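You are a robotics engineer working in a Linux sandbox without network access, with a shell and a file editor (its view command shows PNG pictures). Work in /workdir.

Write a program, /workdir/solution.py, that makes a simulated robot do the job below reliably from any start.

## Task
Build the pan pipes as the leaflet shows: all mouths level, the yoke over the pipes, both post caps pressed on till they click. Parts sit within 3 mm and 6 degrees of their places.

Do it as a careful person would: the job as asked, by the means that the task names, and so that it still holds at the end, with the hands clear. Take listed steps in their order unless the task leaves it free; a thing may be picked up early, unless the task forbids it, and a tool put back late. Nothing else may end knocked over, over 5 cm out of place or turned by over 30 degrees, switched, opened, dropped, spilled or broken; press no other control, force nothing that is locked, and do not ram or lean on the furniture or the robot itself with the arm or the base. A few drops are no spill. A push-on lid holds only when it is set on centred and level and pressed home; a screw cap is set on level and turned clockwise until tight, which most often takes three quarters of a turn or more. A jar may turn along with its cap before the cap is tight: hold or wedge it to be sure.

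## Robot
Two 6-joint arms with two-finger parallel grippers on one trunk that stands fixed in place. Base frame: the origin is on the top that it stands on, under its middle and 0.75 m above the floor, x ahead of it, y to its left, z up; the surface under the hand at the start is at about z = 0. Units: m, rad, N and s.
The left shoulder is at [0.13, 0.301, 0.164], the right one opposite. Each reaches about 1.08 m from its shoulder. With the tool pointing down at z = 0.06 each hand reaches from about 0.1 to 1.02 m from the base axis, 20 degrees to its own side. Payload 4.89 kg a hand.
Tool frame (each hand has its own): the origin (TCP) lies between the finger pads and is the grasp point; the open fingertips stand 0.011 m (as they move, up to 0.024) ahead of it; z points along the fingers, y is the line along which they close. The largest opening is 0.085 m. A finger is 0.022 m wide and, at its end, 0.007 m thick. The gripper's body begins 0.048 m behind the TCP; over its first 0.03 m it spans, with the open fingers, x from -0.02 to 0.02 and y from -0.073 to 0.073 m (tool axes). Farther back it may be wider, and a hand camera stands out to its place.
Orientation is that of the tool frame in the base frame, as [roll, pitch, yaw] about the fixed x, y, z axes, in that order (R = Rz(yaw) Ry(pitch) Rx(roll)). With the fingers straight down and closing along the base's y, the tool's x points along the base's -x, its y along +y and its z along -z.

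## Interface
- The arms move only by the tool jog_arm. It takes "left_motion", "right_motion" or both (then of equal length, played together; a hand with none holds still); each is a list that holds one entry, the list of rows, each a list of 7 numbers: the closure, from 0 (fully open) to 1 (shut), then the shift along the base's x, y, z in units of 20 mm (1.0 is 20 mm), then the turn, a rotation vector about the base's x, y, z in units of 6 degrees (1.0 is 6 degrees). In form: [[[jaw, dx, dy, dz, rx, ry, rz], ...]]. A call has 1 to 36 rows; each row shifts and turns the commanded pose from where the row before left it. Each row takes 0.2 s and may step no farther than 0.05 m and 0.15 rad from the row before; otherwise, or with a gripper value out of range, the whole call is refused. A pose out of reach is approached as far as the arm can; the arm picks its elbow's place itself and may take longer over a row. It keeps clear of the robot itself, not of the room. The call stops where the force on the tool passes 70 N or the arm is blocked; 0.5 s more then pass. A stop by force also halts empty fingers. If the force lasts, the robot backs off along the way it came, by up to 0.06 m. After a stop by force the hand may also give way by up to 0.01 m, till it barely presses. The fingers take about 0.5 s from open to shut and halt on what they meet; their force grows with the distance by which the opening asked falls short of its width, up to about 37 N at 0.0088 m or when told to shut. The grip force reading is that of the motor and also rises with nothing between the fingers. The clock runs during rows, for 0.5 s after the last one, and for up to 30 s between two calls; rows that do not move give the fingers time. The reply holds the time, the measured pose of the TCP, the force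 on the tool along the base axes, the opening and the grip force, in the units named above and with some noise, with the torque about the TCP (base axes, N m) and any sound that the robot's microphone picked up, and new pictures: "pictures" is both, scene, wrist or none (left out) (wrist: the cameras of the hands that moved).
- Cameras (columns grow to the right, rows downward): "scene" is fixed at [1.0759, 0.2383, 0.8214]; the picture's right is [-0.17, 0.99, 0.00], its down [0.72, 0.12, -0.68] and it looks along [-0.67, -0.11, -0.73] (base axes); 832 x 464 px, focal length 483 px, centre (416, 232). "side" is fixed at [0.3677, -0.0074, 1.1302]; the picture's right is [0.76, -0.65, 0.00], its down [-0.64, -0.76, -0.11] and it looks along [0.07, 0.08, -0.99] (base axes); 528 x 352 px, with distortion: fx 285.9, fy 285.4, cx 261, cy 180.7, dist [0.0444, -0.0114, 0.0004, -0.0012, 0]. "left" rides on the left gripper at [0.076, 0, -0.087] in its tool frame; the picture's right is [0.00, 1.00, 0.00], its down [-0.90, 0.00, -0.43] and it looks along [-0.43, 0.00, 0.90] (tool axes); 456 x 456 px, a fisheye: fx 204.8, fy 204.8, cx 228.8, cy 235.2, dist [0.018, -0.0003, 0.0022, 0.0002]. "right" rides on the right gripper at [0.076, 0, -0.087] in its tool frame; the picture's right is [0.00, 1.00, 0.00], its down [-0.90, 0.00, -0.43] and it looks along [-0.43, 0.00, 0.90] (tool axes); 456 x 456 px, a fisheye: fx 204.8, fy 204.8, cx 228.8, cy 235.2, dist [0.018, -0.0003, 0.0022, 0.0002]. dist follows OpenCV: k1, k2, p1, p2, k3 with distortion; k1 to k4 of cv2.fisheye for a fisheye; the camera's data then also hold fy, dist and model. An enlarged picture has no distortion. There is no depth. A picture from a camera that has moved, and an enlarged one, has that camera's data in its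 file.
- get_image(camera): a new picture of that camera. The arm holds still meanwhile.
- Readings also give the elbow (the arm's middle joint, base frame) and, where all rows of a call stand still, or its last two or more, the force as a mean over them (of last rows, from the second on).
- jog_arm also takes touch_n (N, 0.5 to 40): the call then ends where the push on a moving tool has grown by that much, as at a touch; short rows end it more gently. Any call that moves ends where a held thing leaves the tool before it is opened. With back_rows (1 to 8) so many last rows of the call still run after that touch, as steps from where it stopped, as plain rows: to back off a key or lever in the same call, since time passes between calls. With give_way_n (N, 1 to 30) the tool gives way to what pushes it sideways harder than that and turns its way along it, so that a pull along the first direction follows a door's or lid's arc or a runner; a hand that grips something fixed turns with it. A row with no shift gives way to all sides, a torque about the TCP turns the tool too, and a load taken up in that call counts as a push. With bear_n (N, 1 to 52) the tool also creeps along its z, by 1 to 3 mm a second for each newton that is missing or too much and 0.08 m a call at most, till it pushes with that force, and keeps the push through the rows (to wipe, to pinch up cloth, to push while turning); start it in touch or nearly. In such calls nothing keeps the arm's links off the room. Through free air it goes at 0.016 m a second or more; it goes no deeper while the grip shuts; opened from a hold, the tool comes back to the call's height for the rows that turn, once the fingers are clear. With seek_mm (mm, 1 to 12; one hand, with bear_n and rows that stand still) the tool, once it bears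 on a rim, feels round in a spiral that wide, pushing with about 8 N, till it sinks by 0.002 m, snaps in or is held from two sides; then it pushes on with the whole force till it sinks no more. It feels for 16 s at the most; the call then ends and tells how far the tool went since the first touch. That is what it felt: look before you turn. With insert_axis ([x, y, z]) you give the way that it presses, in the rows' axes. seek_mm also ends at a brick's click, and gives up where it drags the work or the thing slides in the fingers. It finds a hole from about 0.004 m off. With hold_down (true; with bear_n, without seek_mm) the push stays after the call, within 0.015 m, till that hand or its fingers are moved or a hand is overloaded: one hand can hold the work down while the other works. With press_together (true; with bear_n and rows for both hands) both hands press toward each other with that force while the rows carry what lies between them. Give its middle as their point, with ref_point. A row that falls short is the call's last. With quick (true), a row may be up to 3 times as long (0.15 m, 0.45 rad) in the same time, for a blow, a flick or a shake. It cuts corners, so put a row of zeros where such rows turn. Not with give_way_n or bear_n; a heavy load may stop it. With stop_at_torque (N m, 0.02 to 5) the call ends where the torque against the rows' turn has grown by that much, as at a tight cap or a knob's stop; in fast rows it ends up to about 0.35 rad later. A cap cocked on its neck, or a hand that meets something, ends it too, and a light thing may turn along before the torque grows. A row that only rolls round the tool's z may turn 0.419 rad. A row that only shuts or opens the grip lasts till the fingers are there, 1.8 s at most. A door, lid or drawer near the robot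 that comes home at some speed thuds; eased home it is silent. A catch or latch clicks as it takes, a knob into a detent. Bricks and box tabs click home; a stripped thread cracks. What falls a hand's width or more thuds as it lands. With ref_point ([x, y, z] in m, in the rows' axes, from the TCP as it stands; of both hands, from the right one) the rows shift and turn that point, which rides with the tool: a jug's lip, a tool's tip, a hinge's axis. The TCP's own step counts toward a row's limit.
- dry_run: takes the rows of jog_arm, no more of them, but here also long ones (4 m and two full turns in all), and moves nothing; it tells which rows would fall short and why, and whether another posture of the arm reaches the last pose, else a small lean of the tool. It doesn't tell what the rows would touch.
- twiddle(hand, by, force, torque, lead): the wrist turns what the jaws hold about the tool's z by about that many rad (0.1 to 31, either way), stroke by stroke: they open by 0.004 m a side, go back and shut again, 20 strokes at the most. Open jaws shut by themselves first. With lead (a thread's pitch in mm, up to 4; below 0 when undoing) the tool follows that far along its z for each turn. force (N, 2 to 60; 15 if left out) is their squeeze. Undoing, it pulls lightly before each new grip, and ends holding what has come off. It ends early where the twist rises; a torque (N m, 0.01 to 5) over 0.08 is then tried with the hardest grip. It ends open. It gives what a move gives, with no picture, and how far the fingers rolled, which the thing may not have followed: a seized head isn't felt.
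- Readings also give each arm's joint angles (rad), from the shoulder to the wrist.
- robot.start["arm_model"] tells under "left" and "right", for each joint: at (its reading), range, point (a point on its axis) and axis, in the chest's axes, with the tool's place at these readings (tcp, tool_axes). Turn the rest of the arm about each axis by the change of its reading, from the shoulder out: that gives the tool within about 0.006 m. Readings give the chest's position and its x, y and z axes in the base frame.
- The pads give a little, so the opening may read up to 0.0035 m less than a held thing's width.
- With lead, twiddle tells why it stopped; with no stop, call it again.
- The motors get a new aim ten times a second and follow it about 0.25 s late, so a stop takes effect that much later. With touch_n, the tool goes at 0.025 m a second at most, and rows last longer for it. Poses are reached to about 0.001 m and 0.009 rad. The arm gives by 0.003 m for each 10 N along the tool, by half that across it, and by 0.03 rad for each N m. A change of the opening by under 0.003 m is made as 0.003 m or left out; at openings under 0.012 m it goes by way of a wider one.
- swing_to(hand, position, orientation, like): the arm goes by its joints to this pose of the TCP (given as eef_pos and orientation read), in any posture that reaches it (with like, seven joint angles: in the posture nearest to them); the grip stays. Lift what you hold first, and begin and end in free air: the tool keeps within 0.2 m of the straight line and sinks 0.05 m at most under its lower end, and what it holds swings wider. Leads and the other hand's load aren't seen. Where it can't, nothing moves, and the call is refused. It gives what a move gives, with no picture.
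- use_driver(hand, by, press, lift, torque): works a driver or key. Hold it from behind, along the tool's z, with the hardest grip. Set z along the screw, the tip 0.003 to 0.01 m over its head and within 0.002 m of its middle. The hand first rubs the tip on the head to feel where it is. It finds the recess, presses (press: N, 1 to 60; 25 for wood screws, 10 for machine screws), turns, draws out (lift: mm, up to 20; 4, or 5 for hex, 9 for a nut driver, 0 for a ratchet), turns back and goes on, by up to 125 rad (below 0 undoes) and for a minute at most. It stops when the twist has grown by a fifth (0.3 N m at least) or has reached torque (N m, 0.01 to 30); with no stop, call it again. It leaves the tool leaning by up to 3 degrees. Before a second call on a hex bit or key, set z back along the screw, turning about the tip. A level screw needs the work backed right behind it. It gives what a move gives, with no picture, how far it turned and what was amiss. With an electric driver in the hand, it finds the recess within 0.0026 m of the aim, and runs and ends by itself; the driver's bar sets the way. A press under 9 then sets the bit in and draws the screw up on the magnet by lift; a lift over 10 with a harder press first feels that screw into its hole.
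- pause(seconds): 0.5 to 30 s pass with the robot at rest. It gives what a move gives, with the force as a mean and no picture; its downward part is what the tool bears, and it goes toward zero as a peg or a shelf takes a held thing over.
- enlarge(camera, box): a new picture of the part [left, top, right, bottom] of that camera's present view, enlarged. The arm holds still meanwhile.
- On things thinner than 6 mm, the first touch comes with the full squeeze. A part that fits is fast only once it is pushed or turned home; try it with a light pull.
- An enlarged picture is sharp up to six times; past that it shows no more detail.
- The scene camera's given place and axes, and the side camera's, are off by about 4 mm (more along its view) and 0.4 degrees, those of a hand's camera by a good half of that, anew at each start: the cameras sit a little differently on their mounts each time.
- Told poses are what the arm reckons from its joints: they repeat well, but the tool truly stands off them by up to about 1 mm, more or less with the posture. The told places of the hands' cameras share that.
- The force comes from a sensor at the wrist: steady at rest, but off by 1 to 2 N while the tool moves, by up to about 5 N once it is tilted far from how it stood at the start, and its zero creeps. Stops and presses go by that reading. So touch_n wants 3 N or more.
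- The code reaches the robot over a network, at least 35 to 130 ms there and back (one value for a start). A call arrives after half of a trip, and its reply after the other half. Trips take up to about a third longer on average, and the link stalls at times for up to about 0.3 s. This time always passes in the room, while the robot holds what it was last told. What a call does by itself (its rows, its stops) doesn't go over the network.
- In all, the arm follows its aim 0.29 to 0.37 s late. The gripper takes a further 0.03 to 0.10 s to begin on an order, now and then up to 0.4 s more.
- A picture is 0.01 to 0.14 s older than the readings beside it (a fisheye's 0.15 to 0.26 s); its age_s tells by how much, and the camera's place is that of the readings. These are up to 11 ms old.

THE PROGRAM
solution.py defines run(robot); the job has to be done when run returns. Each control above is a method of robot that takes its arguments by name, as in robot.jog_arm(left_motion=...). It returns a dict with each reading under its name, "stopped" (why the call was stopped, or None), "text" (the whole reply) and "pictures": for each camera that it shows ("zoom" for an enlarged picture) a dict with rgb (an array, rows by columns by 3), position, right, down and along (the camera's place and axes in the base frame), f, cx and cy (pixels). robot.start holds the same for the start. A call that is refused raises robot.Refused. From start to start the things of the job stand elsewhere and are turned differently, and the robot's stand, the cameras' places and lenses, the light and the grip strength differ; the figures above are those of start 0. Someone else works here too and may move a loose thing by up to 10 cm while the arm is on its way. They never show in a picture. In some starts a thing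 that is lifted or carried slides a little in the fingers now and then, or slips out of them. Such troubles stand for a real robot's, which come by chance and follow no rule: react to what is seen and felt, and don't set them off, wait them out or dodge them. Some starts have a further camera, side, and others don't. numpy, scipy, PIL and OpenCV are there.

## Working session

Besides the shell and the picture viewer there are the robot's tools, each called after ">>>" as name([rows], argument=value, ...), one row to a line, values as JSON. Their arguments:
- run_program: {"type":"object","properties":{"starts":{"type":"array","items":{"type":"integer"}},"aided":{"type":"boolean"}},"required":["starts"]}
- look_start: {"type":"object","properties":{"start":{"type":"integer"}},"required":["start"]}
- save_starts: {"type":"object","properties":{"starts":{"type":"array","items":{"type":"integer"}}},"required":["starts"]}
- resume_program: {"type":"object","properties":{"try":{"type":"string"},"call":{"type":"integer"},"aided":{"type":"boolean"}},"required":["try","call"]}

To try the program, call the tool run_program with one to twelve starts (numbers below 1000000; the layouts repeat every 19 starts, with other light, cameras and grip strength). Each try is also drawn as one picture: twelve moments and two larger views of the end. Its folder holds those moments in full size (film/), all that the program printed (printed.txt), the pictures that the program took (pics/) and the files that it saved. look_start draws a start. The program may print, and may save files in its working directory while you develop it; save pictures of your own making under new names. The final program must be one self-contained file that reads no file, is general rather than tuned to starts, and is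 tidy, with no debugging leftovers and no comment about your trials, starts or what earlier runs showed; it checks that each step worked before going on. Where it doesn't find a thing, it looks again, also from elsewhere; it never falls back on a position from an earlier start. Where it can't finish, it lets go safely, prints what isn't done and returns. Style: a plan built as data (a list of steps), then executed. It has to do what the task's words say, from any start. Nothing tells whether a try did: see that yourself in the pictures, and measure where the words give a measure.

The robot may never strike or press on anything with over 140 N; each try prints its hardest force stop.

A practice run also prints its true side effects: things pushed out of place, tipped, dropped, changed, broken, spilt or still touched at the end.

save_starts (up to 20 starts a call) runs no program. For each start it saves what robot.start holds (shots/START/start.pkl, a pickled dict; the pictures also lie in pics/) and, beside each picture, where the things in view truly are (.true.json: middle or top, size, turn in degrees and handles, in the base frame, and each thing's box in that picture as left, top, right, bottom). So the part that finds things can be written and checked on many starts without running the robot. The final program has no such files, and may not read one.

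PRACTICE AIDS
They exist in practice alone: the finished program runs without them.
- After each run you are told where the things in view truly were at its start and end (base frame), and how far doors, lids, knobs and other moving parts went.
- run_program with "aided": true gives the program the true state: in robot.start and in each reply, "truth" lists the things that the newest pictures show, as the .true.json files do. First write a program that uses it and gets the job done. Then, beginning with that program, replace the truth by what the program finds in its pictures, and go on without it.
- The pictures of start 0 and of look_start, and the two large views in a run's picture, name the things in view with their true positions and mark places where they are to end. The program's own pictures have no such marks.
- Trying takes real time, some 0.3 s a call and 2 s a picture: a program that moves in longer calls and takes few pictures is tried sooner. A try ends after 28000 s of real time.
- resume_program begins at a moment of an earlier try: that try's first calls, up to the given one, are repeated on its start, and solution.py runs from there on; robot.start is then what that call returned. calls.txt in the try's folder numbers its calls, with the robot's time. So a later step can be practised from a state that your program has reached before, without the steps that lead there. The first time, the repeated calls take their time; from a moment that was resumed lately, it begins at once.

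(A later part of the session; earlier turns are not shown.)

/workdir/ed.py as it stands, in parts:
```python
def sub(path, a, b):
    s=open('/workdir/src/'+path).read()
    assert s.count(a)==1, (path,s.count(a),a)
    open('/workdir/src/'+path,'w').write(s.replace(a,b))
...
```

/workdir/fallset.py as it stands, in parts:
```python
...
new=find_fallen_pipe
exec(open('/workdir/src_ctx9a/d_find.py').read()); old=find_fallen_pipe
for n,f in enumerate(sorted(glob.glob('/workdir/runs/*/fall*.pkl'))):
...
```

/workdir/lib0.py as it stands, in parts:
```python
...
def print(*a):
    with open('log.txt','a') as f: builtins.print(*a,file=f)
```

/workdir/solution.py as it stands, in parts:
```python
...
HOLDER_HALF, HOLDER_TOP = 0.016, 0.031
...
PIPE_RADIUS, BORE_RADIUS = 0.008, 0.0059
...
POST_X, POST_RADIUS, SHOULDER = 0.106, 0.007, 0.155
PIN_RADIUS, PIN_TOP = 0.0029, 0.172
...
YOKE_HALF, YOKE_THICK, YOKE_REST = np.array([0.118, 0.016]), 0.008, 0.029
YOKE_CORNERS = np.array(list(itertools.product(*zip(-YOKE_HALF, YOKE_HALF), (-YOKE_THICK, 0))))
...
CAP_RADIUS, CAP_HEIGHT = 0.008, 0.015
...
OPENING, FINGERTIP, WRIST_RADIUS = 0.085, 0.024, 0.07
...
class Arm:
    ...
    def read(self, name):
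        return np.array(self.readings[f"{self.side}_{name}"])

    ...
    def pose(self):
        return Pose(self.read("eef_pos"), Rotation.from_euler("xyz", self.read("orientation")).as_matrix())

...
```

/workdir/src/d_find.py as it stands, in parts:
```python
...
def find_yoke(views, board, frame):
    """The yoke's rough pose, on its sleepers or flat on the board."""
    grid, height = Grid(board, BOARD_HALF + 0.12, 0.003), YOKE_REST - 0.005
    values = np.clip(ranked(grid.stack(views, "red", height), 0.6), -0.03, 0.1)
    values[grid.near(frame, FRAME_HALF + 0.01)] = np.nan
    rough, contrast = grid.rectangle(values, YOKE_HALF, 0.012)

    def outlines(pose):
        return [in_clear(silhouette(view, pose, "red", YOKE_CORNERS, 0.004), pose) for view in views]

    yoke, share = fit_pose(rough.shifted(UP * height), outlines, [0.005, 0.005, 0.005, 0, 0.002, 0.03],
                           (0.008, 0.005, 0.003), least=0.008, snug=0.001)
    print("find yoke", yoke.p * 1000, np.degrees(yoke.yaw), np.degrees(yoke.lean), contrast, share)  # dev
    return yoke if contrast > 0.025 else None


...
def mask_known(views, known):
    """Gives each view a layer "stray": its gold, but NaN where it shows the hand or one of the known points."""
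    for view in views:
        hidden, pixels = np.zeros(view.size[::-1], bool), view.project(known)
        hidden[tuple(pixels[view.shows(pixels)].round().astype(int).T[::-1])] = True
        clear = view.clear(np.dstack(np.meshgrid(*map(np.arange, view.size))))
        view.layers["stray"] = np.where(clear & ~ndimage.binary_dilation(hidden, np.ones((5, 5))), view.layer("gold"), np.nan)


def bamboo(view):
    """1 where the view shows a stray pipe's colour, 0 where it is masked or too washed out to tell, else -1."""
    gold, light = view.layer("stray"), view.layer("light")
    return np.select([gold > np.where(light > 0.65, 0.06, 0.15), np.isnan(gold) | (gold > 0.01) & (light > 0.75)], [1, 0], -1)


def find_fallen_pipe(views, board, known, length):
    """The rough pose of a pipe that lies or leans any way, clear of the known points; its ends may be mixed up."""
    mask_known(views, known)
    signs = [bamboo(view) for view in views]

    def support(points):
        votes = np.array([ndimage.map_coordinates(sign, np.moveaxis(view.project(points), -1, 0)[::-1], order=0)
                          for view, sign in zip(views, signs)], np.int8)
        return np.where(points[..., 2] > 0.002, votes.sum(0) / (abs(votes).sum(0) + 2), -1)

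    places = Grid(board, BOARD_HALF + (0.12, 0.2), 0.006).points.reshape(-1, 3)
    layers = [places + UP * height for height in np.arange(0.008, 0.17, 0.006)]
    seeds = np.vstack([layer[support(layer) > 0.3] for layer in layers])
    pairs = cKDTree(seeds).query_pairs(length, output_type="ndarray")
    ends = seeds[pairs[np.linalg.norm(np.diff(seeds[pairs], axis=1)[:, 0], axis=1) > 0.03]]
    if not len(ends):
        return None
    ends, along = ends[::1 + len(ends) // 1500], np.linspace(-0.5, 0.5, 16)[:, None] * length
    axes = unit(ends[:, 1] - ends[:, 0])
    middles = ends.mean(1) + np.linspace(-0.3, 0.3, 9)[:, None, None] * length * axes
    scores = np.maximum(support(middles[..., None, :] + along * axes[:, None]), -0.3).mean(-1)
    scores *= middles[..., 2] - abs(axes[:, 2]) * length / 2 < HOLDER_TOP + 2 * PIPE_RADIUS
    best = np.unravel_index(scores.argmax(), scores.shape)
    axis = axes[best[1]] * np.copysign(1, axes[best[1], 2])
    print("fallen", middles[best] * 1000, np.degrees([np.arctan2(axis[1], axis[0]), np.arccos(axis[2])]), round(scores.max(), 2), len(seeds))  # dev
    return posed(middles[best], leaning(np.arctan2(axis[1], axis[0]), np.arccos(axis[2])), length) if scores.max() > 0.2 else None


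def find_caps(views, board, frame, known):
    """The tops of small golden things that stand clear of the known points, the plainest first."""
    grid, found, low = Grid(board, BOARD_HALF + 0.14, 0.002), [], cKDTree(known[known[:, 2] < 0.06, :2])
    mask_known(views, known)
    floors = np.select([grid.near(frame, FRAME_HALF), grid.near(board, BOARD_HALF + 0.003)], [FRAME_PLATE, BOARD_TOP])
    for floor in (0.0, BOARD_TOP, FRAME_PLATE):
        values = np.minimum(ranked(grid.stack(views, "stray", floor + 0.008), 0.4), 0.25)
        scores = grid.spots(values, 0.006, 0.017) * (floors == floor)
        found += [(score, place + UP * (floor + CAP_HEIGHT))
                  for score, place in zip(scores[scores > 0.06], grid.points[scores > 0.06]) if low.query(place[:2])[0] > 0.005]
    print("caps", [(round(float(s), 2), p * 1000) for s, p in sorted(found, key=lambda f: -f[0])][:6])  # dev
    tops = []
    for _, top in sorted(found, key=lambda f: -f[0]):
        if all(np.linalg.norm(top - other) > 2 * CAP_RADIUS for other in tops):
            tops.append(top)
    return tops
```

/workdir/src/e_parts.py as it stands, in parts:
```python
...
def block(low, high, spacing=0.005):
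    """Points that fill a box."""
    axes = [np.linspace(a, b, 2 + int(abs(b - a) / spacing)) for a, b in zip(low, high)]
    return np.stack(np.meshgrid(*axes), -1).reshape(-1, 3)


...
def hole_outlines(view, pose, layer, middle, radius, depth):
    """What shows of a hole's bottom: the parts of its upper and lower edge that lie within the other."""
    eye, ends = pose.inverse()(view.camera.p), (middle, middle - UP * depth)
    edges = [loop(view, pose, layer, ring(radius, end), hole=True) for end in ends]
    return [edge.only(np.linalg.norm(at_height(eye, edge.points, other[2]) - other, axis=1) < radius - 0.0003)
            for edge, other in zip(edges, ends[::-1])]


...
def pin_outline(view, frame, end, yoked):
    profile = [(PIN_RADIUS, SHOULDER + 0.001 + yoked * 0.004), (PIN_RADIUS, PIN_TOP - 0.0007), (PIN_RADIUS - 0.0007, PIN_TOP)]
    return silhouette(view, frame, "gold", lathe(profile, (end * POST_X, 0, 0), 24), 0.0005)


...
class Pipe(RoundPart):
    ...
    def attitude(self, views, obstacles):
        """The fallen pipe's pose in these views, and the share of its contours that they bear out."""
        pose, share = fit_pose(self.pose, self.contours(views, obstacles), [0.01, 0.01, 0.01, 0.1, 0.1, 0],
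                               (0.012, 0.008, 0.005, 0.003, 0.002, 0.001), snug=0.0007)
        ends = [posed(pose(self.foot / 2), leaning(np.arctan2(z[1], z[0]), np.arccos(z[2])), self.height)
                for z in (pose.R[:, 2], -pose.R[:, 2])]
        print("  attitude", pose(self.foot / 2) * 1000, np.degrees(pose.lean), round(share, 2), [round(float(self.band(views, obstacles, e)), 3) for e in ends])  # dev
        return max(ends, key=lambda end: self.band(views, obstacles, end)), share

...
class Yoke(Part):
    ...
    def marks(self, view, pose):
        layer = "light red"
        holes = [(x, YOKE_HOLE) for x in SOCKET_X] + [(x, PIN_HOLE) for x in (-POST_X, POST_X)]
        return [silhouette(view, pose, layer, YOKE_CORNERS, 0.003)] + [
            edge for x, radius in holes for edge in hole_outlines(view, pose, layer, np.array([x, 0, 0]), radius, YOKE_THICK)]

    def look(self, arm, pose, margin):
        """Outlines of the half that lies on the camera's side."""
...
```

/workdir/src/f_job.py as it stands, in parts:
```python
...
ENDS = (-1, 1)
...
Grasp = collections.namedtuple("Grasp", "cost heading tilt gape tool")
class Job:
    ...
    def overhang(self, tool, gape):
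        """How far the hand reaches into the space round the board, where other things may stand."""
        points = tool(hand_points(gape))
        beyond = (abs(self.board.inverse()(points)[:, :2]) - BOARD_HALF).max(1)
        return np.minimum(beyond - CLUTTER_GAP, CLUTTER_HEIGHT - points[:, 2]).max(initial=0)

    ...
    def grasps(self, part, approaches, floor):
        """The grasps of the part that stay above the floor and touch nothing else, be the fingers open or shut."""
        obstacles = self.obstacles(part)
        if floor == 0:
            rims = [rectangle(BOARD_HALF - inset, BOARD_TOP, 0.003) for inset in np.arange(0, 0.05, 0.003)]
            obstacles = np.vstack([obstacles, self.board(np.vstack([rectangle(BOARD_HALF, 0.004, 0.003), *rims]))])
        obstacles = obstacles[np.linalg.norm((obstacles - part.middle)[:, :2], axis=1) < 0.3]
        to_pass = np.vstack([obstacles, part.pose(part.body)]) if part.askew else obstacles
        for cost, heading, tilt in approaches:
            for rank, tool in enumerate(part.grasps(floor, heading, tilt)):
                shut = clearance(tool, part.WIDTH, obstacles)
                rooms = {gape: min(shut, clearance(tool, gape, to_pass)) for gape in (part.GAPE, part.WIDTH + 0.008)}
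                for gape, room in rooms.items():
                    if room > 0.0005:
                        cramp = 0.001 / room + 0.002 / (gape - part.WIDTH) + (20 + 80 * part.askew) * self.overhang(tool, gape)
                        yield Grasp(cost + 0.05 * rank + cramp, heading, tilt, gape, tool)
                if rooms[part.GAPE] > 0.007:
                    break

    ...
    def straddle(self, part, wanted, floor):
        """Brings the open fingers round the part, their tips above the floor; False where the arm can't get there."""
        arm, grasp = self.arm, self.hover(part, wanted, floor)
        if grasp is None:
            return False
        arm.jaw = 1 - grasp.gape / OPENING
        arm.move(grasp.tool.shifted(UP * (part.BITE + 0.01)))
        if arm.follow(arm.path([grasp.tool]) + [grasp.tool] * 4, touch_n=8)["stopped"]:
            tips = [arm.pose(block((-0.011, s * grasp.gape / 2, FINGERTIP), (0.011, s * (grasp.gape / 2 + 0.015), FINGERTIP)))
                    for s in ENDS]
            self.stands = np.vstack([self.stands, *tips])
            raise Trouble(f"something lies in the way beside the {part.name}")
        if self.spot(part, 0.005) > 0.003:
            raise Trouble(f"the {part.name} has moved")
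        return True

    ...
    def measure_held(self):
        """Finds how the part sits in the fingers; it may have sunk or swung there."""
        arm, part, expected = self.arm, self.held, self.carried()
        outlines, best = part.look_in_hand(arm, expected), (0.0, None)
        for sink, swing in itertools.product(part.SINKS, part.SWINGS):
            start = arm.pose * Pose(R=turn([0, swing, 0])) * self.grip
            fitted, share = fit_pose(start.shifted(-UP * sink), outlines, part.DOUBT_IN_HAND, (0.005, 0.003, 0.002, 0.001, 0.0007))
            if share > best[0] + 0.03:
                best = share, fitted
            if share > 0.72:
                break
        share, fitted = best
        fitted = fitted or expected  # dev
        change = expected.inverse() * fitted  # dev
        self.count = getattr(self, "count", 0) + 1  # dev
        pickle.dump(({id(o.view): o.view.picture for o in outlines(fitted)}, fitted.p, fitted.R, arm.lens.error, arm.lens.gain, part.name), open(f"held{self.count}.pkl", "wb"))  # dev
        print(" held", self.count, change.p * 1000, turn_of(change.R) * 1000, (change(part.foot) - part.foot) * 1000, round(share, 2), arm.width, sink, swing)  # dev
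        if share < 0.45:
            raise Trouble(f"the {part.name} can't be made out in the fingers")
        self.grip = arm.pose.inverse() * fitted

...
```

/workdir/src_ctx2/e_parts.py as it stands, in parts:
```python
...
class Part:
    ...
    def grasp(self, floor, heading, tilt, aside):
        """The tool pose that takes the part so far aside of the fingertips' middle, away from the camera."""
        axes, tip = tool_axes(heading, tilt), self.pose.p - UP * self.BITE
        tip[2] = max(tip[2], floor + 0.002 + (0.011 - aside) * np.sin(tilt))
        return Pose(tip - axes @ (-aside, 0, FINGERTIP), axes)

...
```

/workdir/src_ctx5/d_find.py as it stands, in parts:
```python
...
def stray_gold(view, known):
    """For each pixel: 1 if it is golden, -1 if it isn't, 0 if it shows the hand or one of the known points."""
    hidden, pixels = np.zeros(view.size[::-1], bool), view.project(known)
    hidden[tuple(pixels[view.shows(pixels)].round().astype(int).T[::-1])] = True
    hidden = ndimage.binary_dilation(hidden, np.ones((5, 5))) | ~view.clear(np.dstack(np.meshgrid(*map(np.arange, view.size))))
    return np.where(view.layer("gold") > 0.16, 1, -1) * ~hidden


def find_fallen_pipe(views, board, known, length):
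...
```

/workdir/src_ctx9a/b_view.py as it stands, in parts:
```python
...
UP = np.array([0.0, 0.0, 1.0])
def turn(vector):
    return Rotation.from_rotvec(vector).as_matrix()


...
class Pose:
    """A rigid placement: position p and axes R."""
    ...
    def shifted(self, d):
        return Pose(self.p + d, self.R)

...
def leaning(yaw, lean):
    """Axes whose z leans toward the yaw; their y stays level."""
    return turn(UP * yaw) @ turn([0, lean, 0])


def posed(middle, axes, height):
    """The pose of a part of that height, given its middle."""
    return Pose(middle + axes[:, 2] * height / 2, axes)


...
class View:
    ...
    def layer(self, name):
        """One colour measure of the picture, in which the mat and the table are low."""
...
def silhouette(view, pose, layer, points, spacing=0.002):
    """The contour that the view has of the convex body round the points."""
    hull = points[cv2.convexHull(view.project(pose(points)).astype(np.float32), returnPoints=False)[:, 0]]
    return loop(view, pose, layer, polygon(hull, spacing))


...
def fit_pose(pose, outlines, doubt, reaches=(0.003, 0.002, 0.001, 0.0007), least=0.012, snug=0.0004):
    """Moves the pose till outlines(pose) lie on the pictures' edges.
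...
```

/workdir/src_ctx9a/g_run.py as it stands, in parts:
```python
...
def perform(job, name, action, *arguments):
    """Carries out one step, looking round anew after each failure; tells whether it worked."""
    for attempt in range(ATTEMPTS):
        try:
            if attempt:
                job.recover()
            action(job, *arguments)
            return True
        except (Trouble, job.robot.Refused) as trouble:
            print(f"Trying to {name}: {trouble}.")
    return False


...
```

```bash
cd /workdir && python3 - <<'E'
exec(open('/workdir/ed.py').read())
sub('d_find.py','''    yoke, share = fit_pose(rough.shifted(UP * height), outlines, [0.005, 0.005, 0.005, 0, 0.002, 0.03],
                           (0.008, 0.005, 0.003), least=0.008, snug=0.001)
''','''    yoke, _ = fit_pose(rough.shifted(UP * height), outlines, [0.005, 0.005, 0.005, 0, 0.002, 0.03],
                       (0.008, 0.005, 0.003), least=0.008)
''')
sub('d_find.py','np.degrees(yoke.lean), contrast, share)','np.degrees(yoke.lean), contrast)')
sub('d_find.py','''        clear = view.clear(np.dstack(np.meshgrid(*map(np.arange, view.size))))
        view.layers["stray"] = np.where(clear & ~ndimage.binary_dilation(hidden, np.ones((5, 5))), view.layer("gold"), np.nan)
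''','''        hidden = ndimage.binary_dilation(hidden, np.ones((5, 5)))
        clear = view.clear(np.dstack(np.meshgrid(*map(np.arange, view.size))))
        view.layers["stray"] = np.where(clear & ~hidden, view.layer("gold"), np.nan)
''')
sub('d_find.py','''    return np.select([gold > np.where(light > 0.65, 0.06, 0.15), np.isnan(gold) | (gold > 0.01) & (light > 0.75)], [1, 0], -1)
''','''    golden, washed_out = gold > np.where(light > 0.65, 0.06, 0.15), (gold > 0.01) & (light > 0.75)
    return np.select([golden, washed_out | np.isnan(gold)], [1, 0], -1)
''')
sub('d_find.py','''    return posed(middles[best], leaning(np.arctan2(axis[1], axis[0]), np.arccos(axis[2])), length) if scores.max() > 0.2 else None
''','''    return posed(middles[best], pointing(axis), length) if scores.max() > 0.2 else None
''')
sub('d_find.py','''    scores *= middles[..., 2] - abs(axes[:, 2]) * length / 2 < HOLDER_TOP + 2 * PIPE_RADIUS
''','''    lower_ends = middles[..., 2] - abs(axes[:, 2]) * length / 2
    scores[lower_ends > HOLDER_TOP + 2 * PIPE_RADIUS] = 0
''')
sub('b_view.py','''def posed(''','''def pointing(z):
    return leaning(np.arctan2(z[1], z[0]), np.arccos(np.clip(z[2], -1, 1)))


def posed(''')
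sub('e_parts.py','''        ends = [posed(pose(self.foot / 2), leaning(np.arctan2(z[1], z[0]), np.arccos(z[2])), self.height)
                for z in (pose.R[:, 2], -pose.R[:, 2])]
''','''        ends = [posed(pose(self.foot / 2), pointing(z), self.height) for z in (pose.R[:, 2], -pose.R[:, 2])]
''')
sub('d_find.py','''        found += [(score, place + UP * (floor + CAP_HEIGHT))
                  for score, place in zip(scores[scores > 0.06], grid.points[scores > 0.06]) if low.query(place[:2])[0] > 0.005]
''','''        found += [(score, place + UP * (floor + CAP_HEIGHT))
                  for score, place in zip(scores[scores > 0.06], grid.points[scores > 0.06])
                  if low.query(place[:2])[0] > 0.005]
''')
sub('e_parts.py','''    profile = [(PIN_RADIUS, SHOULDER + 0.001 + yoked * 0.004), (PIN_RADIUS, PIN_TOP - 0.0007), (PIN_RADIUS - 0.0007, PIN_TOP)]
''','''    lowest = SHOULDER + 0.001 + yoked * 0.004
    profile = [(PIN_RADIUS, lowest), (PIN_RADIUS, PIN_TOP - 0.0007), (PIN_RADIUS - 0.0007, PIN_TOP)]
''')
sub('e_parts.py','''        return [silhouette(view, pose, layer, YOKE_CORNERS, 0.003)] + [
            edge for x, radius in holes for edge in hole_outlines(view, pose, layer, np.array([x, 0, 0]), radius, YOKE_THICK)]
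''','''        return [silhouette(view, pose, layer, YOKE_CORNERS, 0.003)] + [
            edge for x, radius in holes
            for edge in hole_outlines(view, pose, layer, np.array([x, 0, 0]), radius, YOKE_THICK)]
''')
sub('f_job.py','''                        cramp = 0.001 / room + 0.002 / (gape - part.WIDTH) + (20 + 80 * part.askew) * self.overhang(tool, gape)
                        yield Grasp(cost + 0.05 * rank + cramp, heading, tilt, gape, tool)
''','''                        cramp = 0.001 / room + 0.002 / (gape - part.WIDTH)
                        risk = (20 + 80 * part.askew) * self.overhang(tool, gape)
                        yield Grasp(cost + 0.05 * rank + cramp + risk, heading, tilt, gape, tool)
''')
sub('f_job.py','''            tips = [arm.pose(block((-0.011, s * grasp.gape / 2, FINGERTIP), (0.011, s * (grasp.gape / 2 + 0.015), FINGERTIP)))
                    for s in ENDS]
            self.stands = np.vstack([self.stands, *tips])
''','''            tip = block((-0.011, grasp.gape / 2, FINGERTIP), (0.011, grasp.gape / 2 + 0.015, FINGERTIP))
            self.stands = np.vstack([self.stands, arm.pose(tip), arm.pose(tip * (1, -1, 1))])
''')
sub('f_job.py','''            start = arm.pose * Pose(R=turn([0, swing, 0])) * self.grip
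            fitted, share = fit_pose(start.shifted(-UP * sink), outlines, part.DOUBT_IN_HAND, (0.005, 0.003, 0.002, 0.001, 0.0007))
''','''            start = (arm.pose * Pose(R=turn([0, swing, 0])) * self.grip).shifted(-UP * sink)
            fitted, share = fit_pose(start, outlines, part.DOUBT_IN_HAND, (0.005, 0.003, 0.002, 0.001, 0.0007))
''')
sub('g_run.py','''        except (Trouble, job.robot.Refused) as trouble:
''','''        except Exception as trouble:
''')
E
./build.sh; awk 'length>125' solution.py | wc -l; grep -n '#' solution.py | grep -v -- '-----'; grep -c '' solution.py; python3 - <<'E'
import re
s=open('/workdir/solution.py').read()
print([s[m.end():m.end()+30] for m in re.finditer(r'\n\n\n\n',s)])
print([m.group(0)[-30:] for m in re.finditer(r'[^\n]\n\n(?:def |class |# ---)[^\n]{0,20}',s)])
E
rm -rf src_ctx9b; cp -r src src_ctx9b
```

```text
0
27:# The frame's origin lies under its middle on the table; its x runs from the lowest socket to the highest.
37:# A part's origin is the middle of its top; its z points up.
355:    # -- readings
368:    # -- kinematics
421:    # -- motion
436:            # The arm rests within a small band round its command; what lies beyond is the command's own drift.
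489:    # -- camera
1172:    # -- getting to know the room
1347:    # -- taking and carrying
1584:            tilt = part.LEAST_TILT  # turned as far as may be, a part that stood on its head drops on its side
1635:    # -- building
1722:    # -- when a step fails
1787
[]
['n\n\n# -----------------------', '5\n\n# -----------------------', 's\n\nclass Lens:', 's\n\nclass Outline:', 's\n\nclass Trouble(Exception):']
```

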